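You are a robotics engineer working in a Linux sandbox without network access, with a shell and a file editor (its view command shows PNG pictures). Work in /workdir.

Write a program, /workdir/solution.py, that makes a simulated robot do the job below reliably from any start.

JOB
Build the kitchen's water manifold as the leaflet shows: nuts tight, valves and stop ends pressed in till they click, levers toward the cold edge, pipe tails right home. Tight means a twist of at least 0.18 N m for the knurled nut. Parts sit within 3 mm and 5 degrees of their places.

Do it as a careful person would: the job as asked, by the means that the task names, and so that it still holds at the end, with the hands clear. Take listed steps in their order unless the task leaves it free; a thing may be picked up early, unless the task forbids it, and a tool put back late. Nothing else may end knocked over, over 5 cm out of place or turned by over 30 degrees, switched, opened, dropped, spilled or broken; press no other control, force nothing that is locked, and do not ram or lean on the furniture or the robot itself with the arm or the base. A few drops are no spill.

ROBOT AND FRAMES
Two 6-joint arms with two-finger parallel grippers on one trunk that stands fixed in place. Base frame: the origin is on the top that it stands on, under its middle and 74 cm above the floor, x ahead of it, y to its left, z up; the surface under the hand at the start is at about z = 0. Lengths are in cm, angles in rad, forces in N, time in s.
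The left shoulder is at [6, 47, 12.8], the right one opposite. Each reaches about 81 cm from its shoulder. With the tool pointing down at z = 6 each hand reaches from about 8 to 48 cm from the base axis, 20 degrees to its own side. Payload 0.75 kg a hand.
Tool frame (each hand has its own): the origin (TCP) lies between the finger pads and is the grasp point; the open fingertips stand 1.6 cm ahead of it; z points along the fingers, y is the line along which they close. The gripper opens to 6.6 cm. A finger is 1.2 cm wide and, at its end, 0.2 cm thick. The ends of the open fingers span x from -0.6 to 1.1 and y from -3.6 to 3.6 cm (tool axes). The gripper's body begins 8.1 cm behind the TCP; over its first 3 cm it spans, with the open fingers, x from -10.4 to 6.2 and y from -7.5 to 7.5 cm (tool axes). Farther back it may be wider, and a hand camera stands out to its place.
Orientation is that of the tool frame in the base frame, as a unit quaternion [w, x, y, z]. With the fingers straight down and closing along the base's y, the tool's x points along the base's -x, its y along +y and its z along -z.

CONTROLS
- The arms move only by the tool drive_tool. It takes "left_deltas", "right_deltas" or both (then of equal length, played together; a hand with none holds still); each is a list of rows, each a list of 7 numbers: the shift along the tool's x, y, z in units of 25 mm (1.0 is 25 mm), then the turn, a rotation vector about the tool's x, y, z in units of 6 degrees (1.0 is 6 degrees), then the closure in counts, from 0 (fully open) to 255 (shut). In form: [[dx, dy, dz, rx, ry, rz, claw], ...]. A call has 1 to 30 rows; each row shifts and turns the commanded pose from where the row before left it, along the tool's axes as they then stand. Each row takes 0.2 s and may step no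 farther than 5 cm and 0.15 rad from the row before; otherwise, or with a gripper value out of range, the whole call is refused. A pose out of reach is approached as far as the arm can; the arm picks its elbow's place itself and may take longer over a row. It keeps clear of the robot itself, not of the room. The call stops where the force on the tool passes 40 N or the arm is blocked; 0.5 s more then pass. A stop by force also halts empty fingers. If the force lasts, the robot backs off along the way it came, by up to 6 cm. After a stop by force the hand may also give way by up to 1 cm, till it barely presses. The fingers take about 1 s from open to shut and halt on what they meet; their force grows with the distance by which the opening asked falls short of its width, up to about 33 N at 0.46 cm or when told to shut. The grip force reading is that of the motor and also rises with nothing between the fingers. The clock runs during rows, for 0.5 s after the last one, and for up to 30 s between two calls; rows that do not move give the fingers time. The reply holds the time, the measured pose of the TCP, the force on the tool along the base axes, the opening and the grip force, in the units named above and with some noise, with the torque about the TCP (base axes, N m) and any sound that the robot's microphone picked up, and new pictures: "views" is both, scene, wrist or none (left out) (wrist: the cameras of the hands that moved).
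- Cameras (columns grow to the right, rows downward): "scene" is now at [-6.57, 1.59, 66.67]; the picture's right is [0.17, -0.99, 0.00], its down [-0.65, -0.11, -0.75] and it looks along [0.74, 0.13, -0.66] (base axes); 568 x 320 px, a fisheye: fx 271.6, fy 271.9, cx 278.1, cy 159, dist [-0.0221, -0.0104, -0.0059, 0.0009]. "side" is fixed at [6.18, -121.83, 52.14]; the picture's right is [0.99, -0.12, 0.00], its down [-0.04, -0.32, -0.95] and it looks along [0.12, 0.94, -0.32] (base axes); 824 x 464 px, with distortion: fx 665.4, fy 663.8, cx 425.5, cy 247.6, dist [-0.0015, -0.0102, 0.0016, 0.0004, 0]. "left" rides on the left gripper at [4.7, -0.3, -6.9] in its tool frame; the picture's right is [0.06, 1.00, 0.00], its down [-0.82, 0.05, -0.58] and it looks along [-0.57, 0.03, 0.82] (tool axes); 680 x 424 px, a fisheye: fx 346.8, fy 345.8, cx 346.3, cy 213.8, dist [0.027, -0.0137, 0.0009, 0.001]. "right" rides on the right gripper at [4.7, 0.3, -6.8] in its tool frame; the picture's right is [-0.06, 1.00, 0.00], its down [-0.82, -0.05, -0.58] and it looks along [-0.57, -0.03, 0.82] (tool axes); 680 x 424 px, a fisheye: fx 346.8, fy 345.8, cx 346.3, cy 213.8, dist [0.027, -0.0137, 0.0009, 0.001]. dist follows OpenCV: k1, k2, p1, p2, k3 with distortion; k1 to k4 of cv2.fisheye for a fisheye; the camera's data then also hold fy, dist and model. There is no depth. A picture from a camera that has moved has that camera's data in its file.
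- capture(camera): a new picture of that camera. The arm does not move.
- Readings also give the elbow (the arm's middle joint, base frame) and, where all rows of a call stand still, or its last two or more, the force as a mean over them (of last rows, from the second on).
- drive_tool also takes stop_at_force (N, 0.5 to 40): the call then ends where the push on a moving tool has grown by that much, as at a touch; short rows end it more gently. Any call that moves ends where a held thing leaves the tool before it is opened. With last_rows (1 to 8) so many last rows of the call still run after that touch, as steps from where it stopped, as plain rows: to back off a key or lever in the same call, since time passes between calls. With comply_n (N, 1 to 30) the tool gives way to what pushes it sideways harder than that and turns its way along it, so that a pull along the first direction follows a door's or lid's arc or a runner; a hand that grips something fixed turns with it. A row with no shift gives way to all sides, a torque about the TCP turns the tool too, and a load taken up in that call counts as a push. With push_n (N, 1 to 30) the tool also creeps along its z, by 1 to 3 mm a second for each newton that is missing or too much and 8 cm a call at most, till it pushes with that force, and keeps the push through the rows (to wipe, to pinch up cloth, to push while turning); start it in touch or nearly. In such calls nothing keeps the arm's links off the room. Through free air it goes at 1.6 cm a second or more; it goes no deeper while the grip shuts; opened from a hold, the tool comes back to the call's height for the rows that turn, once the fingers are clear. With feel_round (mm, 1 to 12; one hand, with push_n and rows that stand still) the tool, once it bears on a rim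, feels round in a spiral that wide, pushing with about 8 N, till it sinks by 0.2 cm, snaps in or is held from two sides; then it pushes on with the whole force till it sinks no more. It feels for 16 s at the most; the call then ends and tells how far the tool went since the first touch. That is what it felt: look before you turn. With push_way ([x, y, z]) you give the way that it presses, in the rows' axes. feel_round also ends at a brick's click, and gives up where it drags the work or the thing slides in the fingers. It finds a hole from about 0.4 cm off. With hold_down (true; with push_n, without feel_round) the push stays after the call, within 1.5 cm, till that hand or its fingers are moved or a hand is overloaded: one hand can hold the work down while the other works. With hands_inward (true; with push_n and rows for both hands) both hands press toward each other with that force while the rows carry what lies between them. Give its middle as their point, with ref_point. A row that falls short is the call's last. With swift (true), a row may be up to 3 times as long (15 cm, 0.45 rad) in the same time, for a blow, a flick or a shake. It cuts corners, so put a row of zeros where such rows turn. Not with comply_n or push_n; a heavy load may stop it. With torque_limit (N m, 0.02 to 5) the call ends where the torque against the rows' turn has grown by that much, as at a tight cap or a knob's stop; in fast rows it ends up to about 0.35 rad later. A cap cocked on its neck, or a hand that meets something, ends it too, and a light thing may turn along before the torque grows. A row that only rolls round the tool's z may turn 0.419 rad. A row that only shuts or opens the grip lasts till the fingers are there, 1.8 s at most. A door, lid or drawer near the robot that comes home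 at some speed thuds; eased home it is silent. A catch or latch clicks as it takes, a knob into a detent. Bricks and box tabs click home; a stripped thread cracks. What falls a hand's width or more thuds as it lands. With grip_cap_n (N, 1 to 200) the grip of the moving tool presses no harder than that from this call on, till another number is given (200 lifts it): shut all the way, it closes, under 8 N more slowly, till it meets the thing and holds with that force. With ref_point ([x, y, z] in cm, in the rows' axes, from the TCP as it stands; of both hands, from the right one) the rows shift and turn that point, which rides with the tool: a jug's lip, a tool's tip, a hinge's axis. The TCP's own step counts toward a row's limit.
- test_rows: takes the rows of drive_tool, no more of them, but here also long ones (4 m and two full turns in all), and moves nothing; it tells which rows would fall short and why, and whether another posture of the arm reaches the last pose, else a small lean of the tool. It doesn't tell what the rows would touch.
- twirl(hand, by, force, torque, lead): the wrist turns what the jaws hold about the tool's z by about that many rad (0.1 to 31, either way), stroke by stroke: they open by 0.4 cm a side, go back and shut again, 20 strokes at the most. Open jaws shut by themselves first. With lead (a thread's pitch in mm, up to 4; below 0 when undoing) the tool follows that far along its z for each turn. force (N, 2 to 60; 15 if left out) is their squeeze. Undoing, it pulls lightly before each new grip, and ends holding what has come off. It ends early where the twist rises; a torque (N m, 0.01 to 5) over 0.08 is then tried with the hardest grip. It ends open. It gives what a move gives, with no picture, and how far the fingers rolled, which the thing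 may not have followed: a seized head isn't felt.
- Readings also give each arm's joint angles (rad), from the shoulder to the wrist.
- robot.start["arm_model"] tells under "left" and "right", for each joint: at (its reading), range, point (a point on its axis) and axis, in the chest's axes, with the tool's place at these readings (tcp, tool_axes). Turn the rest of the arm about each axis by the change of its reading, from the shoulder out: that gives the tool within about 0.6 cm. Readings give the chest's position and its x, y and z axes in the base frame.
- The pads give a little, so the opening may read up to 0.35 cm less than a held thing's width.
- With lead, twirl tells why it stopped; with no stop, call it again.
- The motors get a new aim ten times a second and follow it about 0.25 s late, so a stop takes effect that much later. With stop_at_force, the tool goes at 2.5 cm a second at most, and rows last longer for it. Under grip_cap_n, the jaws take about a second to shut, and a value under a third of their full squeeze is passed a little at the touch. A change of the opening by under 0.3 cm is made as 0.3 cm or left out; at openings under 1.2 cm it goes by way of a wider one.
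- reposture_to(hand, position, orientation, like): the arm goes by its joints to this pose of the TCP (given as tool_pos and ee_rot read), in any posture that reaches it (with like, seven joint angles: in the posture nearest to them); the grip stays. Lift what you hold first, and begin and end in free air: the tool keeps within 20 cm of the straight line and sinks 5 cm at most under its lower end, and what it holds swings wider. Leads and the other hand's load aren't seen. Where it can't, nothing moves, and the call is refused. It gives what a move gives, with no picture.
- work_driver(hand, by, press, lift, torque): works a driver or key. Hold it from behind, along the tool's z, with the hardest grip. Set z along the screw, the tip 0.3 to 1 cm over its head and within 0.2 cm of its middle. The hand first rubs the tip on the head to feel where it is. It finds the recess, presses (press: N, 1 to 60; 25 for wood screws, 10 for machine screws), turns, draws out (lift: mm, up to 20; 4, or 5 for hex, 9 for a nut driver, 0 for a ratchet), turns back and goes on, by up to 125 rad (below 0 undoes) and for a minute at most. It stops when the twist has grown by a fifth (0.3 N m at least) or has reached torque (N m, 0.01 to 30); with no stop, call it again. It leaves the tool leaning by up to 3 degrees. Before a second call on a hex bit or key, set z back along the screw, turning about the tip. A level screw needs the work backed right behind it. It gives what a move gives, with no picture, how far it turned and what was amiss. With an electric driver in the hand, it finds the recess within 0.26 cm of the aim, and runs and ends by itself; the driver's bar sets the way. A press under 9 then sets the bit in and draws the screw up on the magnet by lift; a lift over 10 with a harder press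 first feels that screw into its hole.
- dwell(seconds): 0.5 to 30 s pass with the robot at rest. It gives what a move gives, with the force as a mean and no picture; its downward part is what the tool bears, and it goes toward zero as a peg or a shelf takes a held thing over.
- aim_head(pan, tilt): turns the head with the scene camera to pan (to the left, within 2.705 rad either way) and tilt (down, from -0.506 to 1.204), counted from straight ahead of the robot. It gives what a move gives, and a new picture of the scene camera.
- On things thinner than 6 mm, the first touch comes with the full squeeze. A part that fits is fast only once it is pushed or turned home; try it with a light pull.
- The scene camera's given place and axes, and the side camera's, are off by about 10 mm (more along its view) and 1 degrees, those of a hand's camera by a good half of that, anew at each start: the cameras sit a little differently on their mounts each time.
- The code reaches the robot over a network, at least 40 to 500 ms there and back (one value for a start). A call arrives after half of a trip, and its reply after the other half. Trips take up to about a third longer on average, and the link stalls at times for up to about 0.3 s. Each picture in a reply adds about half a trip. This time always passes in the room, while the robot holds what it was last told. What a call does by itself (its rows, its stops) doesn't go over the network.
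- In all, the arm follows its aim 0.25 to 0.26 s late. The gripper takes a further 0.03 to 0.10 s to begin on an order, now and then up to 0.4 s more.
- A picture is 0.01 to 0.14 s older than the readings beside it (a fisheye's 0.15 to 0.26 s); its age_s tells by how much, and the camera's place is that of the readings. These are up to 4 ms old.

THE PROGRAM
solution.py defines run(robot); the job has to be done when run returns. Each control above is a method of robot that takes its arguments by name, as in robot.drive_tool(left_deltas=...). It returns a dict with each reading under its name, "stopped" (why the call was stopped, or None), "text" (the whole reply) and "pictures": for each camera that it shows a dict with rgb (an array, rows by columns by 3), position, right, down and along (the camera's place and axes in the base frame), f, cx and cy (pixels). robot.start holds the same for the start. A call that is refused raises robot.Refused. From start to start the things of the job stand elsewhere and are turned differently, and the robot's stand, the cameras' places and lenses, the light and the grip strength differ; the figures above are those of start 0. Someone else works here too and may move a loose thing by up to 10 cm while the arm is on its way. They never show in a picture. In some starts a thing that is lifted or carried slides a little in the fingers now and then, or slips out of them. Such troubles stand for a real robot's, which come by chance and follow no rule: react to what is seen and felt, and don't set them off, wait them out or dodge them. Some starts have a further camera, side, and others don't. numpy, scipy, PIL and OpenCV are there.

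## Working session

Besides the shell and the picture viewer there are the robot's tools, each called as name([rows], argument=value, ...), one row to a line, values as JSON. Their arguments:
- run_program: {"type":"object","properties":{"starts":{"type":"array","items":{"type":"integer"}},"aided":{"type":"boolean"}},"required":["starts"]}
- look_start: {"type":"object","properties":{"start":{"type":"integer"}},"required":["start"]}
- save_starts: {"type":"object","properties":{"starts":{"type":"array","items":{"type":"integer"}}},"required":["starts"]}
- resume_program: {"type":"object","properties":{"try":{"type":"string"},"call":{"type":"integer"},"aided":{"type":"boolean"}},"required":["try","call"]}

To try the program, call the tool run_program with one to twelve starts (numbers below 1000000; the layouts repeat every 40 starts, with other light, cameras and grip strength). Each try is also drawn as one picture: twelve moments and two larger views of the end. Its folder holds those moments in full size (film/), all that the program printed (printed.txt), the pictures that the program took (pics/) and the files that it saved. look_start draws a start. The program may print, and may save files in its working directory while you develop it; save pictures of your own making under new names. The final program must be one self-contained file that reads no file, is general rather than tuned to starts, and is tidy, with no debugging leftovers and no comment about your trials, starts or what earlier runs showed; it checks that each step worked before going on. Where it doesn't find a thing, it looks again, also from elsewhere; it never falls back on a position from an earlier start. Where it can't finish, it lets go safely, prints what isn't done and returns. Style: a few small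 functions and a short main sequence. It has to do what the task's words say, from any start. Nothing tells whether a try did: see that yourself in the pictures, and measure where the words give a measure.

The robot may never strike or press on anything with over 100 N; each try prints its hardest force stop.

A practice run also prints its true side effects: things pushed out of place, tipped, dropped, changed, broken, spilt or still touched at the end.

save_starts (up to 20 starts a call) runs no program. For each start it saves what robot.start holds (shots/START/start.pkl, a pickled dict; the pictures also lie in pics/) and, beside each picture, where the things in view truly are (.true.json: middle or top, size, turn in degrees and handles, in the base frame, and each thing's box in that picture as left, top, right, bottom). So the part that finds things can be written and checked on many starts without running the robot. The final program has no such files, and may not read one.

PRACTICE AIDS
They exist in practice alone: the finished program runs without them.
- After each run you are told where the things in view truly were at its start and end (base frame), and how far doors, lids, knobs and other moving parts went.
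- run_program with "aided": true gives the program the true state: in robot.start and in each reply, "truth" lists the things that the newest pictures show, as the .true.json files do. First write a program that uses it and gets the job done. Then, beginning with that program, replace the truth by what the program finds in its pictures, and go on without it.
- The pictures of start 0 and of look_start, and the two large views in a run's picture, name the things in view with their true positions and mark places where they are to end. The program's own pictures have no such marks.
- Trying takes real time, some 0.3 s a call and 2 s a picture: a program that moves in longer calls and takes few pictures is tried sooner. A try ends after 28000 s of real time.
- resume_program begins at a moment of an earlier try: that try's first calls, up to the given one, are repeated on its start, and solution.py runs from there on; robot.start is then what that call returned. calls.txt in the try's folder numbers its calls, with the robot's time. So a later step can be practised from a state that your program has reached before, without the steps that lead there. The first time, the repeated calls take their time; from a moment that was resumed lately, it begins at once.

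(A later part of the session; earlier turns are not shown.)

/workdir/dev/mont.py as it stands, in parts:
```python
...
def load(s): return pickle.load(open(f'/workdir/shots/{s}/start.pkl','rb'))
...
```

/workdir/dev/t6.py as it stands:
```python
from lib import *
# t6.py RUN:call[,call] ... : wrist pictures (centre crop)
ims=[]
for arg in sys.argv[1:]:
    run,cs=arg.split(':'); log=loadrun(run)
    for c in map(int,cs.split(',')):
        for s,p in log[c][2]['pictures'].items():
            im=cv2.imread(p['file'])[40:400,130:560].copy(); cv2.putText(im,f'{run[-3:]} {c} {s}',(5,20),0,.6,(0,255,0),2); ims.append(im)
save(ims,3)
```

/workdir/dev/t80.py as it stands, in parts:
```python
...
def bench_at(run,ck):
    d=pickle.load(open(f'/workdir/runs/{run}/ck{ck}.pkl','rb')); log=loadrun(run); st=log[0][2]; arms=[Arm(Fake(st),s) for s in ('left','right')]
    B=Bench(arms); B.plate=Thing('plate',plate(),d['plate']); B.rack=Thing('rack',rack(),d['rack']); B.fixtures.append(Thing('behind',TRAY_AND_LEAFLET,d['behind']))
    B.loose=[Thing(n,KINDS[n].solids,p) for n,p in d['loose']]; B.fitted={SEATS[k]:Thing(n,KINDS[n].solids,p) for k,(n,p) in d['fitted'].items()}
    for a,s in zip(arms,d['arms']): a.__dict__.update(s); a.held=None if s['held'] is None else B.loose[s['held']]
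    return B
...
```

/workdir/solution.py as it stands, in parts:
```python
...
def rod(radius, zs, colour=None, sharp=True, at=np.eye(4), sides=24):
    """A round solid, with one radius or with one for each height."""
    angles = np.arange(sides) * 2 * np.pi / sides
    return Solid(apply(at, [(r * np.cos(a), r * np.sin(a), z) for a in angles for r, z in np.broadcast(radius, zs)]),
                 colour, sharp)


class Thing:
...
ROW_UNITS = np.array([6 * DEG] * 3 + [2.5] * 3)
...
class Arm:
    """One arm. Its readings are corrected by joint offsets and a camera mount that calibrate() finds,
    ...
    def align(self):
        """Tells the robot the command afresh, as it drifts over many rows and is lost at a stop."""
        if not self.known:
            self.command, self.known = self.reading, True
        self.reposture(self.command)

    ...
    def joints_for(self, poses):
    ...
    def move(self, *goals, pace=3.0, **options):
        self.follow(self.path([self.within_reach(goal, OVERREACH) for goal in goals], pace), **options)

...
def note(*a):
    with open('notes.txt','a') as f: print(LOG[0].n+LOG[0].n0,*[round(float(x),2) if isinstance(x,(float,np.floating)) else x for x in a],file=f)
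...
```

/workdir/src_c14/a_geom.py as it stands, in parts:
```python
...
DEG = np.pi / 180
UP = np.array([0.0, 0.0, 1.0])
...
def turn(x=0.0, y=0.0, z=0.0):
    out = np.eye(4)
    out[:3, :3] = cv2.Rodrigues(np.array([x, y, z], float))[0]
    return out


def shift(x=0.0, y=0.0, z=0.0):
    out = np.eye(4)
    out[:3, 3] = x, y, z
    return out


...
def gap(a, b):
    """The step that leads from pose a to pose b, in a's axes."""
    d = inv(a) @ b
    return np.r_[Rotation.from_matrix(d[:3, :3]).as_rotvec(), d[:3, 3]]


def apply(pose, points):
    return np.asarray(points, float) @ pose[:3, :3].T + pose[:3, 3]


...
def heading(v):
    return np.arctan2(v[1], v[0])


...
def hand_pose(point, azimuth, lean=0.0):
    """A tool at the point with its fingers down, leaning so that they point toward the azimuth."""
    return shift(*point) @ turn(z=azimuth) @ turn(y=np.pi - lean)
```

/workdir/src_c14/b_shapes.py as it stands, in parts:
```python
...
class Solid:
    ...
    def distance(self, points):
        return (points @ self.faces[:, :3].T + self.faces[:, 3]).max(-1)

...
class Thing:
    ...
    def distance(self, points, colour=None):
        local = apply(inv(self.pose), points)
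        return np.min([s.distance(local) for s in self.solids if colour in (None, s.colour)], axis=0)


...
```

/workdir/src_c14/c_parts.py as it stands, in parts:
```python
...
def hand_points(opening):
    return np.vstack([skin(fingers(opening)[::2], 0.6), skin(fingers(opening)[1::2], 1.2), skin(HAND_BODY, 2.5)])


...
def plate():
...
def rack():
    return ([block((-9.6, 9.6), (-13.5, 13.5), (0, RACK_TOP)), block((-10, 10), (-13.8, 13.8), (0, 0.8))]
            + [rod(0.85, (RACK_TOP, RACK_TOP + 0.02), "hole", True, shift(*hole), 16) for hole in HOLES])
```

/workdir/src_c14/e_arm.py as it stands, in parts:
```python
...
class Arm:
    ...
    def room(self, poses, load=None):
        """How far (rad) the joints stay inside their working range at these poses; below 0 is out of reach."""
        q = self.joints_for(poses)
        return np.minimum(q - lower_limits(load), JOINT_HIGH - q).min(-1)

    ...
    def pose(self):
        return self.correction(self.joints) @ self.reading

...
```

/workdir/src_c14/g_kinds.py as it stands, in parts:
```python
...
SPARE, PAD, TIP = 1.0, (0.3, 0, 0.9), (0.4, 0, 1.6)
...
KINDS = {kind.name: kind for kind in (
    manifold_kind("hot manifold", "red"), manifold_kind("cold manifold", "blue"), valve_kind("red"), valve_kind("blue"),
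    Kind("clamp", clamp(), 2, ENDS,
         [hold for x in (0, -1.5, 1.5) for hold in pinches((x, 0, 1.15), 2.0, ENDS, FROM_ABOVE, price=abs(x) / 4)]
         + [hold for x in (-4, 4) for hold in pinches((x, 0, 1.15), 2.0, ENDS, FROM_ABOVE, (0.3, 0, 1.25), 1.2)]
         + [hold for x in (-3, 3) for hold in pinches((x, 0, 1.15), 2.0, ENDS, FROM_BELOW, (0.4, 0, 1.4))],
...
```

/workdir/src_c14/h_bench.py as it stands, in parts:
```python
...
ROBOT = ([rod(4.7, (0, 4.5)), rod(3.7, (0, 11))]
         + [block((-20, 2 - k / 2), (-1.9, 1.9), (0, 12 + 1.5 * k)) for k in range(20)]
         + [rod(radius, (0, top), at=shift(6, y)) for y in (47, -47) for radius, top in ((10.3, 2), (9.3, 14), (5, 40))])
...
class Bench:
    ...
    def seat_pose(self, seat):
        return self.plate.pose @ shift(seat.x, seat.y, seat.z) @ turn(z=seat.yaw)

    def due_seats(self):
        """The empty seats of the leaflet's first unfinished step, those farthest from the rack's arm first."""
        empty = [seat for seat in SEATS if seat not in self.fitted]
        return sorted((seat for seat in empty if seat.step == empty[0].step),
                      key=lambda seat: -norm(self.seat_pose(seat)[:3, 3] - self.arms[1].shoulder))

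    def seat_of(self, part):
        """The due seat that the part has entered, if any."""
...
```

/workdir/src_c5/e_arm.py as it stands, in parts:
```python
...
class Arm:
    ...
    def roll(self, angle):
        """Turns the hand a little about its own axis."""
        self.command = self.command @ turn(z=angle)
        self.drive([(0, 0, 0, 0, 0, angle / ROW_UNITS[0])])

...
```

```bash
cd /workdir/dev; cat > t81.py <<'E'
from t80 import *
B=bench_at(sys.argv[1],sys.argv[2]); part=[p for p in B.loose if p.name==sys.argv[3]][0]; arm=B.arms[1]; H=KINDS[part.name].holds
tools=part.pose@H['pose']; lean=np.arccos(np.clip(-tools[:,2,2],-1,1)); room=np.minimum(arm.room(tools),arm.room(shift(z=2.5)@tools))
print('rack',B.rack.pose[:2,3],heading(B.rack.pose[:,0])/DEG)
for k in np.flatnonzero((lean<.6)&(room>0)):
    out=[]
    for sp in (SPARE,.5):
      P=apply(tools[k],hand_points(H['width'][k]+sp))
      out.append('rack %.2f base %s'%(B.rack.distance(P).min(),np.array([s.distance(P).min() for s in ROBOT[-3:]])))
    print(k,H['width'][k],apply(H['pose'][k],PAD),'lean %.0f room %.2f'%(lean[k]/DEG,room[k]),*out)
E
timeout 300 python3 t81.py 036_start242 701 "blue valve" | head -70; grep -n "blue stem" -A0 ../runs/036_start242/*.txt | head -5
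```

```text
rack [ 26.5  -22.75] 0.0
215 2.6 [0.   0.   5.75] lean 2 room 0.02 rack 0.59 base [ 1.36 -2.39  1.88] rack 0.71 base [ 1.4  -2.39  1.88]
219 2.6 [0.   0.   5.75] lean 17 room 0.17 rack 0.31 base [ 1.48 -0.49  3.78] rack 0.53 base [ 1.46 -0.49  3.78]
221 2.6 [0.   0.   5.75] lean 14 room 0.02 rack 1.18 base [ 1.31 -2.41  1.85] rack 1.28 base [ 1.29 -2.41  1.85]
224 2.6 [0.   0.   5.75] lean 22 room 0.16 rack 0.98 base [ 1.45 -0.5   3.77] rack 0.94 base [ 1.44 -0.5   3.77]
226 2.6 [0.   0.   5.75] lean 29 room 0.04 rack 1.47 base [ 1.24 -2.41  1.85] rack 1.67 base [ 1.23 -2.41  1.85]
229 2.6 [0.   0.   5.75] lean 34 room 0.18 rack 1.40 base [ 1.42 -0.48  3.78] rack 1.50 base [ 1.41 -0.48  3.78]
270 2.6 [0.   0.   5.75] lean 31 room 0.11 rack 0.44 base [ 1.34 -1.18  0.43] rack 0.41 base [ 1.32 -1.18  0.43]
275 2.6 [0.   0.   5.75] lean 16 room 0.04 rack 0.62 base [ 1.2  -1.75 -2.  ] rack 0.58 base [ 1.15 -1.75 -2.  ]
286 2.6 [0.   0.   5.75] lean 14 room 0.00 rack 1.19 base [ 1.   -2.24 -2.76] rack 1.41 base [ 1.08 -2.24 -2.76]
289 2.6 [0.   0.   5.75] lean 22 room 0.15 rack 1.00 base [ 1.5  -0.41  0.61] rack 1.22 base [ 1.49 -0.41  0.61]
290 2.6 [0.   0.   5.75] lean 29 room 0.03 rack 1.37 base [ 0.78 -2.64 -2.53] rack 1.57 base [ 0.83 -2.64 -2.53]
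293 2.6 [0.   0.   5.75] lean 34 room 0.17 rack 1.36 base [ 1.5  -0.05  1.  ] rack 1.58 base [ 1.49 -0.05  1.  ]
343 3.6 [-0.27 -0.38  3.  ] lean 25 room 0.17 rack -1.09 base [3.86 0.79 5.05] rack -1.18 base [3.9  0.79 5.05]
345 3.6 [-0.26 -0.38  2.92] lean 28 room 0.02 rack -0.96 base [ 2.65 -1.01  3.25] rack -1.06 base [ 2.65 -1.01  3.25]
347 3.6 [-0.26 -0.38  3.08] lean 30 room 0.31 rack -1.16 base [4.17 2.68 6.94] rack -1.14 base [4.16 2.68 6.94]
349 3.6 [-0.29 -0.44  3.  ] lean 13 room 0.13 rack -1.03 base [3.81 0.51 4.78] rack -0.97 base [3.79 0.51 4.78]
353 3.6 [-0.28 -0.44  3.08] lean 21 room 0.27 rack -1.18 base [4.16 2.36 6.62] rack -1.20 base [4.14 2.36 6.62]
355 3.6 [-0.3 -0.5  3. ] lean 2 room 0.10 rack -0.80 base [3.77 0.32 4.58] rack -0.73 base [3.73 0.32 4.58]
359 3.6 [-0.29 -0.5   3.08] lean 17 room 0.25 rack -0.99 base [4.13 2.14 6.41] rack -0.77 base [4.12 2.14 6.41]
361 3.6 [-0.29 -0.56  3.  ] lean 12 room 0.09 rack -0.59 base [3.78 0.37 4.63] rack -0.21 base [3.7  0.37 4.63]
365 3.6 [-0.28 -0.56  3.08] lean 20 room 0.24 rack -0.61 base [4.11 2.11 6.37] rack -0.45 base [4.09 2.11 6.37]
367 3.6 [-0.27 -0.62  3.  ] lean 23 room 0.10 rack -0.32 base [3.76 0.33 4.59] rack -0.11 base [3.75 0.33 4.59]
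371 3.6 [-0.26 -0.62  3.08] lean 29 room 0.25 rack -0.31 base [4.08 2.18 6.44] rack -0.03 base [4.07 2.18 6.44]
372 3.6 [-0.27 -0.38  3.  ] lean 25 room 0.15 rack -1.08 base [ 3.2  -1.21  1.5 ] rack -0.98 base [ 3.24 -1.21  1.5 ]
374 3.6 [-0.26 -0.38  2.92] lean 28 room 0.01 rack -0.95 base [ 2.64 -3.98 -1.28] rack -1.05 base [ 2.53 -3.98 -1.28]
376 3.6 [-0.26 -0.38  3.08] lean 30 room 0.29 rack -1.07 base [4.06 0.86 4.69] rack -1.18 base [4.1  0.86 4.69]
378 3.6 [-0.29 -0.44  3.  ] lean 13 room 0.11 rack -1.03 base [ 3.21 -1.76  0.27] rack -0.97 base [ 3.2  -1.76  0.27]
382 3.6 [-0.28 -0.44  3.08] lean 21 room 0.23 rack -1.19 base [4.05 1.03 3.56] rack -1.19 base [4.04 1.03 3.56]
390 3.6 [-0.29 -0.56  3.  ] lean 12 room 0.07 rack -0.64 base [ 2.92 -2.27  0.09] rack -0.41 base [ 2.91 -2.27  0.09]
394 3.6 [-0.28 -0.56  3.08] lean 20 room 0.05 rack -0.66 base [ 4.03 -0.03  3.22] rack -0.46 base [ 4.02 -0.03  3.22]
396 3.6 [-0.27 -0.62  3.  ] lean 23 room 0.08 rack -0.42 base [ 2.68 -2.43  0.05] rack -0.24 base [ 2.92 -2.43  0.05]
400 3.6 [-0.26 -0.62  3.08] lean 29 room 0.23 rack -0.35 base [3.99 0.13 3.26] rack -0.34 base [4.03 0.13 3.26]
403 1.5 [0.  0.  0.3] lean 2 room 0.18 rack -0.57 base [5.67 3.05 7.32] rack -0.51 base [5.67 3.05 7.32]
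406 1.5 [0.  0.  0.3] lean 14 room 0.18 rack -0.30 base [5.09 3.03 7.29] rack -0.13 base [5.09 3.03 7.29]
409 1.5 [0.  0.  0.3] lean 29 room 0.20 rack -0.10 base [3.98 3.03 7.29] rack 0.11 base [3.98 3.03 7.29]
432 1.5 [0.  0.  0.3] lean 31 room 0.25 rack -1.12 base [ 5.58 -0.16  4.11] rack -1.19 base [ 5.45 -0.16  4.11]
435 1.5 [0.  0.  0.3] lean 16 room 0.19 rack -0.95 base [ 5.54 -0.86  2.95] rack -0.66 base [ 5.58 -0.86  2.95]
441 1.5 [0.  0.  0.3] lean 14 room 0.16 rack -0.34 base [ 4.98 -1.36  2.68] rack -0.13 base [ 4.96 -1.36  2.68]
444 1.5 [0.  0.  0.3] lean 29 room 0.18 rack -0.17 base [ 4.88 -1.22  2.74] rack 0.05 base [ 4.82 -1.22  2.74]
469 1.5 [0.  0.  0.3] lean 31 room 0.26 rack -1.13 base [3.87 3.5  7.76] rack -1.20 base [3.87 3.5  7.76]
472 1.5 [0.  0.  0.3] lean 16 room 0.21 rack -0.93 base [5.   3.15 7.41] rack -0.66 base [5.   3.15 7.41]
```

```bash
cd /workdir/dev; cat > t82.py <<'E'
from lib import *
im=cv2.imread('/workdir/shots/0/pics/000_side.png') if glob.glob('/workdir/shots/0/pics/000_side.png') else None
st=load(0); p=st['pictures']['side']; im=p['rgb'][:,:,::-1].copy()
R=np.array([p['right'],p['down'],p['along']])
def px(P):
    c=(P-p['position'])@R.T; return np.c_[p['f']*c[:,0]/c[:,2]+p['cx'],p['f']*c[:,1]/c[:,2]+p['cy']]
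c=px(np.array([[6,-47,8.]]))[0].astype(int); Z=4
big=cv2.resize(im,None,fx=Z,fy=Z,interpolation=cv2.INTER_CUBIC); big=(255*(big/255)**.55).astype(np.uint8)
a=np.linspace(0,2*np.pi,60)
for r,z,col in (10.3,0,(0,255,0)),(10.3,2,(0,255,0)),(9.3,14,(0,0,255)),(6,7,(255,0,0)):
    for u in px(np.c_[6+r*np.cos(a),-47+r*np.sin(a),z+0*a]): cv2.circle(big,tuple(((u+.5)*Z).astype(int)),1,col,-1)
cv2.imwrite('/workdir/out/a.png',big[max(0,(c[1]-110)*Z):(c[1]+90)*Z,(c[0]-150)*Z:(c[0]+130)*Z])
E
timeout 100 python3 t82.py; grep -rn "9\.3" ../src_c*/h_bench.py | head -4 | cut -c1-200
```

```text
../src_c10/h_bench.py:20:         + [rod(radius, (0, top), at=shift(6, y)) for y in (47, -47) for radius, top in ((10.3, 2), (9.3, 14), (5, 40))])
../src_c11/h_bench.py:21:         + [rod(radius, (0, top), at=shift(6, y)) for y in (47, -47) for radius, top in ((10.3, 2), (9.3, 14), (5, 40))])
../src_c12/h_bench.py:21:         + [rod(radius, (0, top), at=shift(6, y)) for y in (47, -47) for radius, top in ((10.3, 2), (9.3, 14), (5, 40))])
../src_c14/h_bench.py:21:         + [rod(radius, (0, top), at=shift(6, y)) for y in (47, -47) for radius, top in ((10.3, 2), (9.3, 14), (5, 40))])
```

View /workdir/out/a.png

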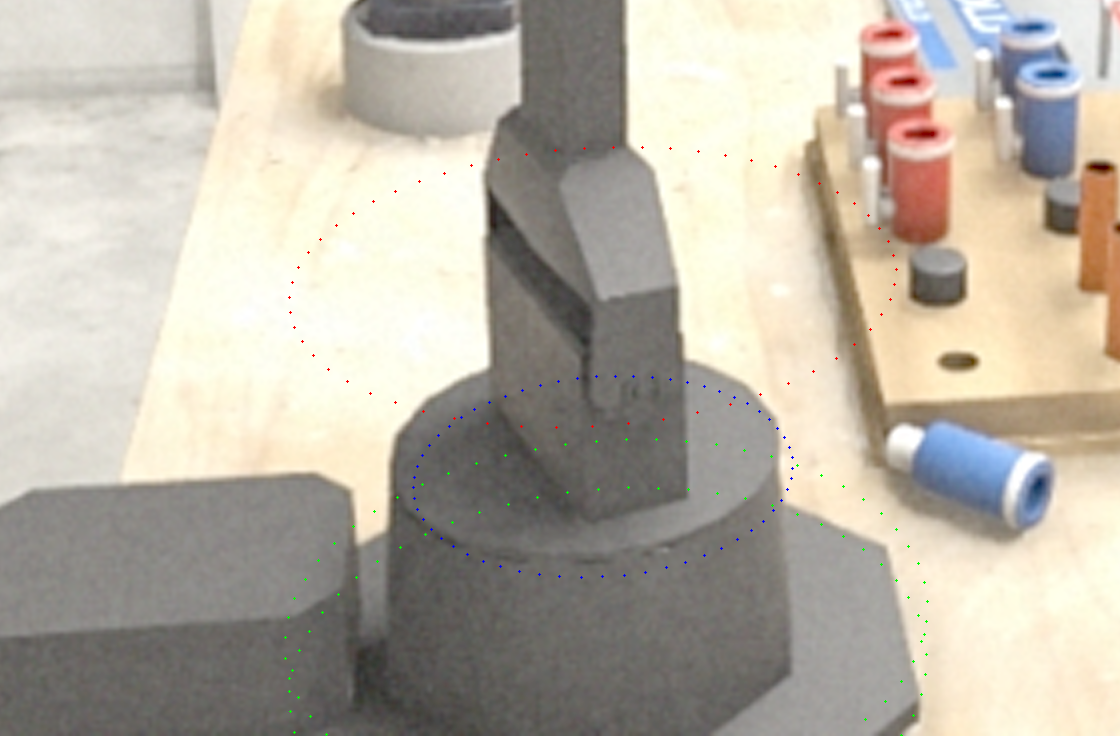

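```bash
cd /workdir/dev; cat build.sh; cat full.py; sed -n 1,74p ../src/a_geom.py | grep -n "def \|^[A-Z]" ; grep -ln "test_rows" *.py | head
```

```text
#!/bin/bash
# usage: build.sh [experiment.py]
cd /workdir
if [ -n "$1" ]; then cat src/[a-x]_*.py dev/logger.py "$@" > solution.py; else cat src/*.py > solution.py; fi
def main(robot):
    build(Bench([Arm(robot, "left"), Arm(robot, "right")]))
13:DEG = np.pi / 180
14:UP = np.array([0.0, 0.0, 1.0])
23:def turn(x=0.0, y=0.0, z=0.0):
29:def shift(x=0.0, y=0.0, z=0.0):
35:def step(six):
40:def gap(a, b):
46:def apply(pose, points):
50:def unit(v):
54:def heading(v):
58:def turns(every, span=360):
62:def improve(misses, x, spread, slack):
71:def hand_pose(point, azimuth, lean=0.0):
```

```bash
cd /workdir/dev; sed -n 66,74p ../src/a_geom.py; cat > x1.py <<'E'
def main(robot):
    arm=Arm(robot,'right'); arm.move(hand_pose((26,-36,16),0)); arm.align()
    first=True
    for az in (0,180,90,45):
      for lean in (0,15,30):
        out=[]
        for r in (17,15,14,13,12,11):
            way=np.array([np.cos(.9),np.sin(.9),0])
            tilt=turn(*np.cross(UP,way)*lean*DEG)
            goal=shift(*np.array([6,-47,2.2])+r*way)@tilt@hand_pose((0,0,0),.9+az*DEG)
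            if arm.room(goal)<-.25: out.append('--'); continue
            rows=[]; cmd=arm.command
            for g in (shift(z=8)@goal,goal):
                rows.append([*map(float,np.roll(gap(cmd,g)/ROW_UNITS,3)),100]); cmd=g
            try: t=robot.test_rows(right_deltas=rows)['text']
            except robot.Refused as e: t='REF '+str(e)
            P=apply(goal,hand_points(3.6)); d=Thing('r',[rod(6.2,(0,8),at=shift(6,-47))],np.eye(4)).distance(P).min(); d2=norm(P[P[:,2]<16,:2]-(6,-47),axis=1).min()
            note(az,lean,r,'drum %.1f axis %.1f'%(d,d2),arm.joints_for(goal),t.replace('\n',' ')[:330])
E
./build.sh dev/x1.py; cp ../solution.py /tmp/x1_solution.py
```

```text
    weights = 1 / (4 * (slack ** 2 + now ** 2))
    certainty = slopes.T @ (slopes * weights[:, None])
    return x - np.linalg.solve(certainty + np.diag(spread ** -2.0), slopes.T @ (now * weights) + x / spread ** 2), certainty


def hand_pose(point, azimuth, lean=0.0):
    """A tool at the point with its fingers down, leaning so that they point toward the azimuth."""
    return shift(*point) @ turn(z=azimuth) @ turn(y=np.pi - lean)
```

run_program(starts=[2], aided=true)

```text
start 2: the program ran to its end; ended at 14 s after 75 calls; force stops 0; side effects: none; picture: runs/037_start2/film.png
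truly, at the start (base frame, cm): manifold wall plate middle [22.6, 9.5, 2.7], turned 175.0 degrees; hot manifold middle [27.5, 40.1, 3.4], turned -90.0 degrees; cold manifold middle [20.7, 40.1, 3.4], turned -90.0 degrees; pipe tail middle [26.5, -27.9, 4.3], turned 180.0 degrees; pipe tail middle [26.5, -33.3, 4.3], turned 180.0 degrees; pipe tail middle [32.9, -11.7, 4.3], turned 180.0 degrees; pipe tail middle [32.9, -17.1, 4.3], turned 180.0 degrees; pipe tail middle [32.9, -22.5, 4.3], turned 180.0 degrees; pipe tail middle [32.9, -27.9, 4.3], turned 180.0 degrees; bridge clamp middle [33.7, 30.3, 1.1], turned 74.0 degrees; bridge clamp middle [39.9, 46.1, 1.5], turned -90.0 degrees; red stem valve middle [16.9, -3.9, 1.1], turned -128.0 degrees; red stem valve middle [19.5, -17.1, 4.2], turned -90.0 degrees; red stem valve middle [19.5, -22.5, 4.2], turned -90.0 degrees; stop end middle [20.1, -27.9, 2.7], turned 180.0 degrees; blue stem valve middle [14.8, -34.1, 1.3], turned -26.0 degrees
truly, at the end (base frame, cm): manifold wall plate middle [22.6, 9.5, 2.7], turned 175.0 degrees; hot manifold middle [27.5, 40.1, 3.4], turned -90.0 degrees; cold manifold middle [20.7, 40.1, 3.4], turned -90.0 degrees; pipe tail middle [26.5, -27.9, 4.3], turned 180.0 degrees; pipe tail middle [26.5, -33.3, 4.3], turned 180.0 degrees; pipe tail middle [32.9, -11.7, 4.3], turned 180.0 degrees; pipe tail middle [32.9, -17.1, 4.3], turned 180.0 degrees; pipe tail middle [32.9, -22.5, 4.3], turned 180.0 degrees; pipe tail middle [32.9, -27.9, 4.3], turned 180.0 degrees; bridge clamp middle [33.7, 30.3, 1.1], turned 74.0 degrees; bridge clamp middle [39.9, 46.1, 1.5], turned -90.0 degrees; red stem valve middle [16.9, -3.9, 1.1], turned -128.0 degrees; red stem valve middle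 [19.5, -17.1, 4.2], turned -90.0 degrees; red stem valve middle [19.5, -22.5, 4.2], turned -90.0 degrees; stop end middle [20.1, -27.9, 2.7], turned 180.0 degrees; blue stem valve middle [14.8, -34.1, 1.3], turned -26.0 degrees
calls 75 cpu 1
```

```bash
cd /workdir; cp src_c14/../solution.py /tmp/last.py; dev/build.sh dev/full.py; head -2 runs/037_start2/notes.txt | cut -c1-500; cut -c1-30,66-200 runs/037_start2/notes.txt | sed -n 1,75p | awk '{print}' | cut -c1-150
```

```text
4 0 0 17 drum 4.6 axis 10.8 [ 0.9  -0.35  2.69  0.    0.8   0.  ] every row is in reach
5 0 0 15 drum 2.6 axis 8.8 [ 0.9  -0.43  2.75 -0.    0.82  0.  ] every row is in reach
4 0 0 17 drum 4.6 axis 10.8 [  every row is in reach
5 0 0 15 drum 2.6 axis 8.8 [ 0every row is in reach
6 0 0 14 drum 1.6 axis 7.8 [ 0every row is in reach
7 0 0 13 drum 0.7 axis 6.8 [ 0right hand would fall short: row 2 (row 2: the arm would meet the robot's body; short by 2.5 cm and 0.0 rad; no clear po
8 0 0 12 drum -0.3 axis 5.8 [  right hand would fall short: row 2 (row 2: the arm would meet the robot's body; short by 8.0 cm and 0.0 rad; no clear p
9 0 0 11 drum -0.3 axis 4.8 [  right hand would fall short: row 2 (row 2: the arm would meet the robot's body; short by 8.0 cm and 0.0 rad; no clear p
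10 0 15 17 drum 6.3 axis 12.4  ] every row is in reach
11 0 15 15 drum 4.3 axis 10.4  ] every row is in reach
12 0 15 14 drum 3.3 axis 9.4 [] every row is in reach
13 0 15 13 drum 2.3 axis 8.4 [] every row is in reach
14 0 15 12 drum 1.3 axis 7.4 [] right hand would fall short: row 2 (row 2: the arm would meet the robot's body; short by 7.7 cm and 0.0 rad; no clear 
15 0 15 11 drum 1.1 axis 6.4 [] right hand would fall short: row 2 (row 2: the arm would meet the robot's body; short by 8.0 cm and 0.0 rad; no clear 
16 0 30 17 drum 8.2 axis 14.4  ] every row is in reach
17 0 30 15 drum 6.2 axis 12.4  ] every row is in reach
18 0 30 14 drum 5.2 axis 11.4  ] every row is in reach
19 0 30 13 drum 4.2 axis 10.4  ] every row is in reach
20 0 30 12 drum 3.2 axis 9.4 [] right hand would fall short: row 2 (row 2: the arm would meet the robot's body; short by 7.7 cm and 0.0 rad; no clear 
21 0 30 11 drum 2.2 axis 8.4 [] right hand would fall short: row 2 (row 2: the arm would meet the robot's body; short by 8.0 cm and 0.0 rad; no clear 
22 180 0 17 drum 4.5 axis 6.7 4] right hand would fall short: row 1, 2 (row 1: joint 6 at its end (1 is at the shoulder); short by 0.4 cm and 0.052 ra
23 180 0 15 drum 4.5 axis 4.7 4] right hand would fall short: row 1, 2 (row 1: joint 6 at its end (1 is at the shoulder); short by 0.4 cm and 0.052 ra
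24 180 0 14 drum 4.3 axis 3.7 4] right hand would fall short: row 1, 2 (row 1: joint 6 at its end (1 is at the shoulder); short by 0.4 cm and 0.052 ra
25 180 0 13 drum 3.3 axis 2.8 4] right hand would fall short: row 1, 2 (row 1: joint 6 at its end (1 is at the shoulder); short by 0.4 cm and 0.052 ra
26 180 0 12 drum 2.4 axis 1.9 4] right hand would fall short: row 1, 2 (row 1: joint 6 at its end (1 is at the shoulder); short by 0.4 cm and 0.052 ra
27 180 0 11 drum 2.2 axis 1.2 4] right hand would fall short: row 1, 2 (row 1: joint 6 at its end (1 is at the shoulder); short by 0.4 cm and 0.052 ra
28 180 15 17 drum 6.2 axis 9.714] right hand would fall short: row 1, 2 (row 1: joint 6 at its end (1 is at the shoulder); short by 0.5 cm and 0.07 ra
29 180 15 15 drum 5.9 axis 7.714] right hand would fall short: row 1, 2 (row 1: joint 6 at its end (1 is at the shoulder); short by 0.5 cm and 0.07 ra
30 180 15 14 drum 5.7 axis 6.714] right hand would fall short: row 1, 2 (row 1: joint 6 at its end (1 is at the shoulder); short by 0.5 cm and 0.07 ra
31 180 15 13 drum 5.5 axis 5.714] right hand would fall short: row 1, 2 (row 1: joint 6 at its end (1 is at the shoulder); short by 0.5 cm and 0.07 ra
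32 180 15 12 drum 4.5 axis 4.714] right hand would fall short: row 1, 2 (row 1: joint 6 at its end (1 is at the shoulder); short by 0.5 cm and 0.07 ra
33 180 15 11 drum 3.6 axis 3.814] right hand would fall short: row 1, 2 (row 1: joint 6 at its end (1 is at the shoulder); short by 0.5 cm and 0.07 ra
34 180 30 17 drum 8.3 axis 15..14] right hand would fall short: row 1, 2 (row 1: joint 6 at its end (1 is at the shoulder); short by 0.5 cm and 0.087 
35 180 30 15 drum 7.3 axis 13..14] right hand would fall short: row 1, 2 (row 1: joint 6 at its end (1 is at the shoulder); short by 0.5 cm and 0.087 
36 180 30 14 drum 7.0 axis 12..14] right hand would fall short: row 1, 2 (row 1: joint 6 at its end (1 is at the shoulder); short by 0.5 cm and 0.087 
37 180 30 13 drum 6.0 axis 11..14] right hand would fall short: row 1, 2 (row 1: joint 6 at its end (1 is at the shoulder); short by 0.5 cm and 0.087 
38 180 30 12 drum 5.0 axis 10..14] right hand would fall short: row 1, 2 (row 1: joint 6 at its end (1 is at the shoulder); short by 0.6 cm and 0.087 
39 180 30 11 drum 4.1 axis 9.614] right hand would fall short: row 1, 2 (row 1: joint 6 at its end (1 is at the shoulder); short by 0.6 cm and 0.087 r
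40 90 0 17 drum 3.4 axis 9.6 [] right hand would fall short: row 2 (row 2: the arm would meet the robot's body; short by 3.3 cm and 0.0 rad; no clear 
41 90 0 15 drum 2.3 axis 7.6 [] right hand would fall short: row 2 (row 2: the arm would meet the robot's body; short by 7.9 cm and 0.0 rad; no clear 
42 90 0 14 drum 1.9 axis 6.6 [] right hand would fall short: row 2 (row 2: the arm would meet the robot's body; short by 8.0 cm and 0.0 rad; no clear 
43 90 0 13 drum 0.9 axis 5.6 [] right hand would fall short: row 2 (row 2: the arm would meet the robot's body; short by 8.0 cm and 0.0 rad; no clear 
44 90 0 12 drum 0.4 axis 4.6 [] right hand would fall short: row 2 (row 2: the arm would meet the robot's body; short by 8.0 cm and 0.0 rad; no clear 
45 90 0 11 drum -0.2 axis 3.7 7] right hand would fall short: row 1, 2 (row 1: the arm would meet the robot's body; short by 0.8 cm and 0.14 rad; no c
46 90 15 17 drum 5.7 axis 11.957] every row is in reach
47 90 15 15 drum 4.0 axis 9.9 7] right hand would fall short: row 2 (row 2: the arm would meet the robot's body; short by 7.0 cm and 0.0 rad; no clear
48 90 15 14 drum 3.7 axis 8.9 7] right hand would fall short: row 2 (row 2: the arm would meet the robot's body; short by 7.0 cm and 0.0 rad; no clear
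49 90 15 13 drum 2.7 axis 7.9 7] right hand would fall short: row 2 (row 2: the arm would meet the robot's body; short by 7.0 cm and 0.0 rad; no clear
50 90 15 12 drum 1.7 axis 7.0 7] right hand would fall short: row 2 (row 2: the arm would meet the robot's body; short by 7.4 cm and 0.0 rad; no clear
51 90 15 11 drum 1.2 axis 6.0 7] right hand would fall short: row 2 (row 2: the arm would meet the robot's body; short by 7.6 cm and 0.0 rad; no clear
52 90 30 17 drum 8.4 axis 14.657] every row is in reach
53 90 30 15 drum 6.4 axis 12.657] right hand would fall short: row 2 (row 2: the arm would meet the robot's body; short by 6.1 cm and 0.0 rad; no clea
54 90 30 14 drum 5.4 axis 11.657] right hand would fall short: row 2 (row 2: the arm would meet the robot's body; short by 6.1 cm and 0.0 rad; no clea
55 90 30 13 drum 4.4 axis 10.657] right hand would fall short: row 2 (row 2: the arm would meet the robot's body; short by 6.1 cm and 0.0 rad; no clea
56 90 30 12 drum 3.4 axis 9.6 7] right hand would fall short: row 2 (row 2: the arm would meet the robot's body; short by 6.4 cm and 0.0 rad; no clear
57 90 30 11 drum 2.4 axis 8.6 7] right hand would fall short: row 2 (row 2: the arm would meet the robot's body; short by 6.6 cm and 0.0 rad; no clear
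58 45 0 17 drum 3.5 axis 9.6 [] every row is in reach
59 45 0 15 drum 2.3 axis 7.8 [] right hand would fall short: row 2 (row 2: the arm would meet the robot's body; short by 4.5 cm and 0.0 rad; no clear 
60 45 0 14 drum 2.2 axis 6.8 [] right hand would fall short: row 2 (row 2: the arm would meet the robot's body; short by 7.7 cm and 0.0 rad; no clear 
61 45 0 13 drum 1.3 axis 5.9 [] right hand would fall short: row 2 (row 2: the arm would meet the robot's body; short by 8.0 cm and 0.0 rad; no clear 
62 45 0 12 drum 0.4 axis 5.1 [] right hand would fall short: row 2 (row 2: the arm would meet the robot's body; short by 8.0 cm and 0.0 rad; no clear 
63 45 0 11 drum -0.2 axis 4.3 9] right hand would fall short: row 1, 2 (row 1: the arm would meet the robot's body; short by 0.9 cm and 0.105 rad; no 
64 45 15 17 drum 5.8 axis 11.979] every row is in reach
65 45 15 15 drum 4.0 axis 10.079] right hand would fall short: row 2 (row 2: the arm would meet the robot's body; short by 0.5 cm and 0.0 rad; no clea
66 45 15 14 drum 3.9 axis 9.0 9] right hand would fall short: row 2 (row 2: the arm would meet the robot's body; short by 7.1 cm and 0.0 rad; no clear
67 45 15 13 drum 3.0 axis 8.1 9] right hand would fall short: row 2 (row 2: the arm would meet the robot's body; short by 7.2 cm and 0.0 rad; no clear
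68 45 15 12 drum 2.0 axis 7.2 9] right hand would fall short: row 2 (row 2: the arm would meet the robot's body; short by 7.6 cm and 0.0 rad; no clear
69 45 15 11 drum 1.3 axis 6.3 9] right hand would fall short: row 2 (row 2: the arm would meet the robot's body; short by 7.8 cm and 0.0 rad; no clear
70 45 30 17 drum 8.3 axis 14.579] every row is in reach
71 45 30 15 drum 6.3 axis 12.579] every row is in reach
72 45 30 14 drum 5.3 axis 11.579] right hand would fall short: row 2 (row 2: the arm would meet the robot's body; short by 6.2 cm and 0.0 rad; no clea
73 45 30 13 drum 4.3 axis 10.579] right hand would fall short: row 2 (row 2: the arm would meet the robot's body; short by 6.6 cm and 0.0 rad; no clea
74 45 30 12 drum 3.4 axis 9.5 9] right hand would fall short: row 2 (row 2: the arm would meet the robot's body; short by 6.9 cm and 0.0 rad; no clear
75 45 30 11 drum 2.4 axis 8.5 9] right hand would fall short: row 2 (row 2: the arm would meet the robot's body; short by 7.2 cm and 0.0 rad; no clear
```

```bash
cd /workdir; grep -nE "RESULT|MISHAP|^[0-9]+ plan|SURVEY|STOP" runs/036_start261/notes.txt | cut -c1-150 | sed -n 9,48p
```

```text
181:206 RESULT clamp 10.8 0 0.91 50 [-0.02  0.07  0.18 -0.04  0.01 -0.13]
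183:206 plan nut 2.7 left lean 4.25 [41.26 -0.18  4.54] False
222:279   STOP stopped in row 9 (left hand): the torque grew by the amount asked; the [40.87  0.34  6.57]
224:281 MISHAP the fingers are not on the nut 
295:338 SURVEY missing {}
297:338 plan nut 3.48 left lean 4.34 [41.17 -0.18  4.36] False
378:473 MISHAP the nut does not go in 
381:477 plan nut 3.08 left lean 4.0 [41.45  0.94  4.48] False
448:571 MISHAP the nut does not go in 
451:575 plan nut 3.24 left lean 5.88 [41.4   0.95  4.46] False
521:672 MISHAP the nut does not go in 
590:736 SURVEY missing {}
592:736 plan nut 9.44 left lean 34.38 [19.25 -8.75  0.  ] False
598:745   STOP stopped in row 27 (left hand): the held thing left the tool; the comma [19.52 -7.95 11.75]
599:745 MISHAP the nut slipped out of the fingers 
665:806 SURVEY missing {}
667:806 plan nut 1.12 right lean 0.21 [30.24 -5.02  4.45] False
694:869   STOP stopped in row 13 (right hand): the torque grew by the amount asked; t [30.22 -5.08  6.73]
698:877   STOP stopped in row 2 (right hand): the torque grew by the amount asked; th [30.3  -5.08  6.8 ]
702:898 RESULT nut -10.8 0 0.71 50 [ 0.1  -0.28 -0.08 -0.11  0.01  0.15]
704:898 plan nut 0.11 left lean 0.19 [10.97  4.78  4.51] False
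762:1000   STOP stopped in row 3 (left hand): the torque grew by the amount asked; the [11.04  5.16  6.64]
766:1017 RESULT nut 10.8 0 0.62 47 [-0.14 -0.1  -0.01  0.08  0.09  0.38]
768:1017 plan blue valve 0.11 right lean 0.26 [20.41  4.59  4.2 ] False
800:1050 RESULT blue valve 2.4 -4.0 0.79 99 [-0.15 -0.03  2.12  0.07  0.01  0.29]
806:1055 RESULT blue valve 2.4 -4.0 0.79 134 [-0.87  0.56  1.72  0.02 -0.12  0.28]
808:1055 plan blue valve 0.14 right lean 0.62 [24.56  2.45  4.1 ] False
848:1097 RESULT blue valve -2.4 -4.0 0.74 105 [-0.   -0.04  1.18  0.06 -0.01  0.14]
854:1102 RESULT blue valve -2.4 -4.0 0.82 137 [-0.84  0.1   0.99  0.04 -0.13  0.23]
856:1102 plan blue valve 2.91 right lean 42.62 [32.  0. 22.] True
871:1130 plan blue valve 0.23 left lean 8.25 [28.8   0.19  4.09] False
897:1153 RESULT blue valve -7.2 -4.0 0.8 87 [-0.63 -0.41  1.68  0.06  0.01  0.54]
902:1156 RESULT blue valve -7.2 -4.0 0.76 135 [-0.99 -0.25 -0.55  0.04 -0.17  0.33]
904:1156 plan red valve 0.06 right lean 0.42 [16.59 -2.45  4.12] False
935:1188 RESULT red valve 2.4 4.0 0.87 102 [ 0.3  -0.57  0.06  0.11  0.05  0.34]
941:1193 RESULT red valve 2.4 4.0 0.76 130 [-0.76 -0.34 -0.9   0.11 -0.06  0.11]
943:1193 plan red valve 0.06 right lean 0.58 [20.88 -4.63  4.19] False
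977:1232 RESULT red valve -2.4 4.0 0.85 95 [-0.18 -0.06  0.02  0.08 -0.02  0.33]
983:1237 RESULT red valve -2.4 4.0 0.73 129 [-1.41  0.27  0.25  0.08 -0.12  0.13]
985:1237 plan red valve 0.07 right lean 0.62 [25.14 -6.87  4.19] False
```

```bash
cd /workdir; awk '$1>=232 && $1<=400' runs/036_start261/notes.txt | grep -vE "travel|settle|cand " | cut -c1-140 | head -90
```

```text
236   pull 0.96 [ 0.2 -0.3 -5.1]
241   held 0.57 69 [ 0.06 -0.9  -0.1   0.02  0.02 -0.12]
241   locate plate 0.88 479 [ 0.34  0.1   0.03  0.   -0.02  0.01] [ 0.   -0.02]
243   held 0.57 71 [ 0.01 -1.76 -0.12  0.07  0.   -0.14]
243   locate plate 0.91 451 [ 0.34  0.08 -0.01  0.07 -0.03 -0.15] [ 0.06 -0.03]
248   lower 0.0 [ 0.04 -0.12  0.09 -0.01  0.03  1.11] [ 6.3 -7.7  0.8] 
249   lower 0.0 [ 0.04  0.24  0.08 -0.09  0.02  0.88] [ 3.8 -4.4  2.3] 
250   lower 0.0 [ 0.11  0.39  0.17 -0.13 -0.01  0.7 ] [  8.9 -10.5  12.5] 
251   lower 8.0 [ 0.07  0.5   0.16 -0.13 -0.01  0.7 ] [ 4.5 -4.6 13.7] 
256   pull -0.02 [ 14.3 -18.   -5.5]
257   pull -0.02 [ 13.8 -16.3  -8.4]
260   flank [-0.51 -0.54 -0.23]
274   flank [ 0.19  0.01 -0.16]
276   flank [ 0.17 -0.04 -0.06]
279   STOP stopped in row 9 (left hand): the torque grew by the amount asked; the [40.87  0.34  6.57]
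279   stroke [-0.76  0.06 -0.08] [0.46 0.46] -0.1 2.08 True 1.04
281 MISHAP the fingers are not on the nut 
281 checkpoint 4 t=706 cpu=99
338 SURVEY missing {}
338 checkpoint 4 t=871 cpu=168
338 plan nut 3.48 left lean 4.34 [41.17 -0.18  4.36] False
341   spot nut 0.88 51 [ 0.2   0.05 -3.35 -0.05  0.    0.03]
349   gripped 2.32 [-0.15 -0.07  0.41  0.2  -0.02  0.06] [-0.14 -0.07  0.42  0.21  0.02  0.14] [-3.3  1.9  3.5]
353   held 0.56 72 [-0.07 -0.9   0.2   0.12 -0.   -0.24]
353   locate plate 0.86 431 [ 0.33  0.17  2.68 -0.14 -0.63  0.06] [-0.13 -0.61]
355   held 0.65 50 [-0.04 -0.25 -0.05  0.09  0.02 -0.17]
355   locate plate 0.83 447 [ 0.39  0.14 -0.01  0.    0.01 -0.04] [0.   0.01]
366   lower 0.0 [ 0.08  0.31  0.19 -0.19  0.03  2.56] [ 13.6 -17.4   1. ] 
367   lower 0.0 [ 0.22  0.4   0.18 -0.23  0.03  2.29] [ 12.7 -16.1   1.2] 
368   lower 0.0 [ 0.35  0.49  0.25 -0.15  0.    2.01] [ 12.9 -15.4   2.7] 
369   lower 0.0 [ 0.49  0.58  0.25 -0.17  0.    2.01] [ 11.4 -13.8   4.7] 
370   lower 0.0 [ 0.51  0.69  0.24 -0.19  0.02  2.01] [  8.9 -12.1   8. ] 
373   held 0.62 51 [-0.12 -0.1   0.2   0.1  -0.02 -0.19]
373   locate plate 0.82 442 [-0.08 -0.21 -0.12  0.14 -0.21 -0.42] [ 0.13 -0.2 ]
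384   lower 0.0 [ 0.01  0.26  0.08 -0.15  0.11  2.46] [ 12.  -14.    5.7] 
385   lower 0.0 [ 0.13  0.82  0.05 -0.18  0.13  2.47] [ 11.1 -13.    5.9] 
386   lower 0.0 [ 0.06  1.06  0.04 -0.2   0.13  2.49] [-5.   6.6 -2.4] 
387   lower 0.0 [ 0.17  1.04  0.04 -0.21  0.15  2.47] [ 8.4 -9.3 11.8] 
390   held 0.61 49 [-0.07 -0.7   0.21  0.12 -0.03 -0.18]
390   locate plate 0.83 450 [ 0.32  0.03  0.14 -0.14  0.12  0.02] [-0.12  0.11]
```

```bash
cd /workdir; awk '$1==338' runs/036_start261/notes.txt | grep -E "cand nut" | cut -c1-140; cd dev; cat > t83.py <<'E'
from t80 import *
for ck in 281,338,473,736:
    B=bench_at('036_start261',ck); s=B.due_seats()[0]
    print(ck,B.plate.pose[:3,3],[(gap(B.seat_pose(s),p.pose)/U,B.seat_of(p)) for p in B.loose if p.name=='nut' and p.pose[2,3]>3])
E
timeout 200 python3 t83.py; timeout 200 python3 t6.py 036_start261:231,241,243,341,353,355
```

```text
338    cand nut 1.02 55 [45.42 20.7   1.48] [ 0. -0.  1.] [0.02 1.   0.  ]
338    cand nut 1.02 55 [45.43 20.7   1.49] [ 0.01 -0.01  1.  ] [0.16 0.99 0.  ]
338    cand nut 0.77 56 [45.64 20.68  1.49] [-0.67 -0.02  0.74] [ 0.03 -1.    0.  ]
338    cand nut 0.75 51 [45.13 20.77  1.75] [ 0.99 -0.16 -0.03] [ 0.16  0.99 -0.  ]
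338    cand nut 0.59 54 [45.69 20.36  1.42] [ 0.   -0.01 -1.  ] [-0.03 -1.    0.01]
338    cand nut 0.91 93 [41.55  0.86  5.7 ] [-0.    0.01  1.  ] [ 0.02  1.   -0.01]
338    cand nut 0.65 91 [41.53  0.84  6.13] [ 0.05  0.01 -1.  ] [ 0.11 -0.99 -0.01]
338    cand nut 0.57 58 [ 31.29 -27.84   4.  ] [ 0.01  0.   -1.  ] [-0.2  -0.98 -0.01]
281 [30.53  1.58 -0.17] [(array([ 0. ,  0. , -0. , -0. ,  0. ,  0.4]), Seat(step=3, name='nut', x=-10.8, y=0, z=4.5, yaw=0, force=7, short=1.4, high=0.72))]
338 [30.53  1.58 -0.17] [(array([   0.01,    0.15, -171.64,   -0.2 ,   -1.08,    0.55]), None)]
473 [30.73  2.22 -0.03] [(array([  2.75,   3.69, -17.44,   0.01,  -0.29,   3.48]), None), (array([  -0.02,    0.2 , -174.27,   -0.11,    0.08,    0.42]), Seat(step=3, name='nut', x=-10.8, y=0, z=4.5, yaw=0, force=7, short=1.4, high=0.72))]
736 [30.71  2.18 -0.07] [(array([-0.09, -0.94, -7.28, -0.06,  0.04,  0.45]), Seat(step=3, name='nut', x=-10.8, y=0, z=4.5, yaw=0, force=7, short=1.4, high=0.72))]
```

View /workdir/out/a.png

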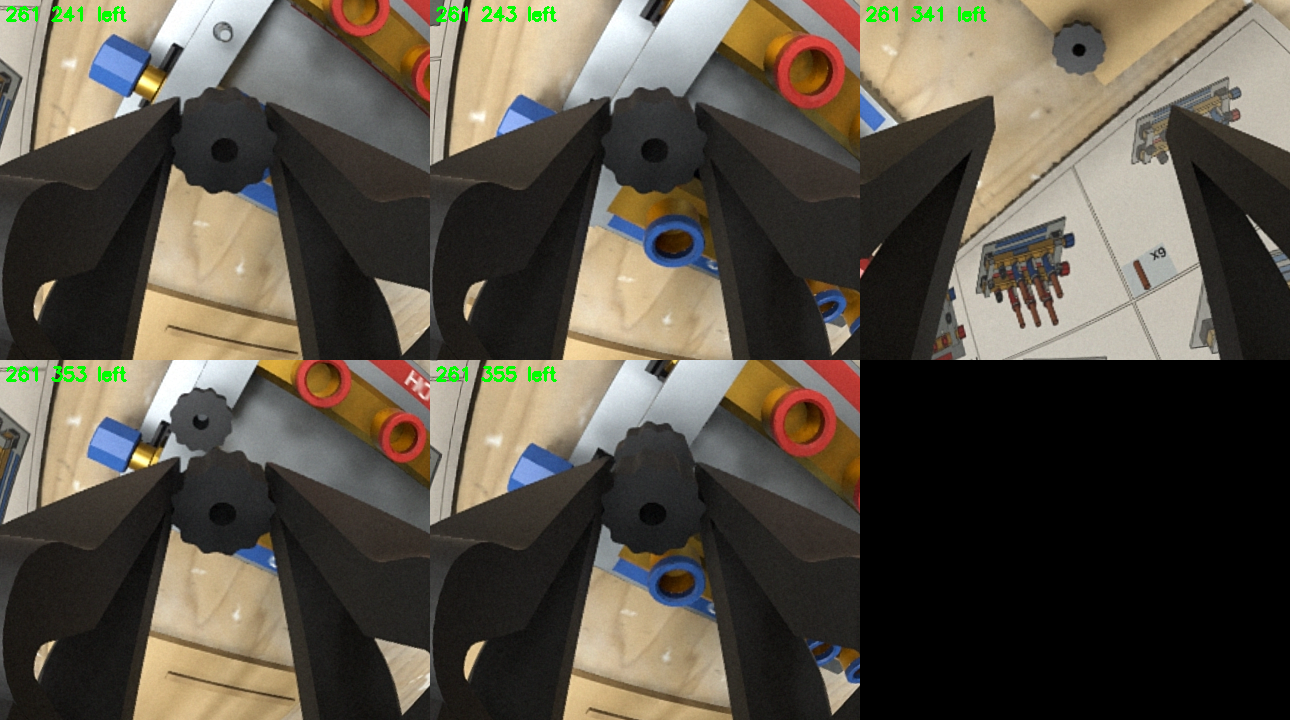

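```bash
cd /workdir/dev; cat t60.py; timeout 250 python3 t60.py 2>&1 | head -45; cat sub.py
```

```text
from plan40 import *
# reach of the studs per layout
for s in range(40):
    B=world(s); out=[]
    for seat in [x for x in SEATS if x.name=='nut']:
        o=[]
        for a in B.arms:
            P=B.seat_pose(seat)@hand_pose((0,0,NUT_POST+1.5),heading(B.seat_pose(seat)[:3,3]-a.shoulder))
            o.append('%3.0f'%(a.joints_for(P)[2]/DEG))
        out.append('/'.join(o))
    if min(max(map(int,x.split('/'))) for x in out)<60 or min(int(x.split('/')[0]) for x in out)<55: print(s,out)
0 ['107/ 11', ' 40/ 69']
3 [' 96/ 11', ' 11/ 75']
4 [' 79/ 84', ' 54/ 63']
5 ['102/ 48', ' 58/ 49']
10 [' 89/ 11', ' 11/100']
11 [' 95/ 11', ' 11/ 68']
16 [' 11/ 47', ' 86/ 65']
17 [' 78/ 33', ' 11/100']
18 [' 99/ 11', ' 11/ 78']
19 [' 94/ 51', ' 28/ 34']
20 [' 88/ 60', ' 24/ 19']
21 [' 19/ 11', ' 86/ 62']
22 [' 26/ 44', ' 99/ 39']
23 ['109/ 11', ' 48/ 80']
25 [' 93/ 59', ' 54/ 11']
26 [' 94/ 11', ' 11/ 76']
27 ['102/ 11', ' 39/ 93']
28 [' 94/ 11', ' 11/ 85']
29 [' 86/ 11', ' 11/ 88']
30 [' 75/ 77', ' 24/ 16']
31 [' 11/ 88', ' 86/ 11']
32 [' 97/ 11', ' 11/ 90']
34 [' 82/ 65', ' 11/ 11']
37 ['113/ 11', ' 54/ 64']
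import glob
def sub(a,b,n=1):
    fs=[f for f in glob.glob('/workdir/src/*.py') if a in open(f).read()]
    assert len(fs)==1,(fs,a)
    s=open(fs[0]).read(); assert n==0 or s.count(a)==1,(s.count(a),a); open(fs[0],'w').write(s.replace(a,b))
def func(name,new):
    """replace a top-level function or a method by name (def line prefix)"""
    import re
    hits=[]
    for f in glob.glob('/workdir/src/*.py'):
        s=open(f).read()
        for m in re.finditer(r'^( *)def %s\('%name,s,re.M): hits.append((f,s,m))
    assert len(hits)==1,(name,len(hits))
    f,s,m=hits[0]; ind=len(m.group(1))
    e=re.compile(r'\n+(?= {0,%d}[^ \n])|\n+\Z'%ind).search(s,m.end())
    open(f,'w').write(s[:m.start()]+new.strip('\n')+s[e.start():] if new.strip() else s[:m.start()]+s[e.end():])
```

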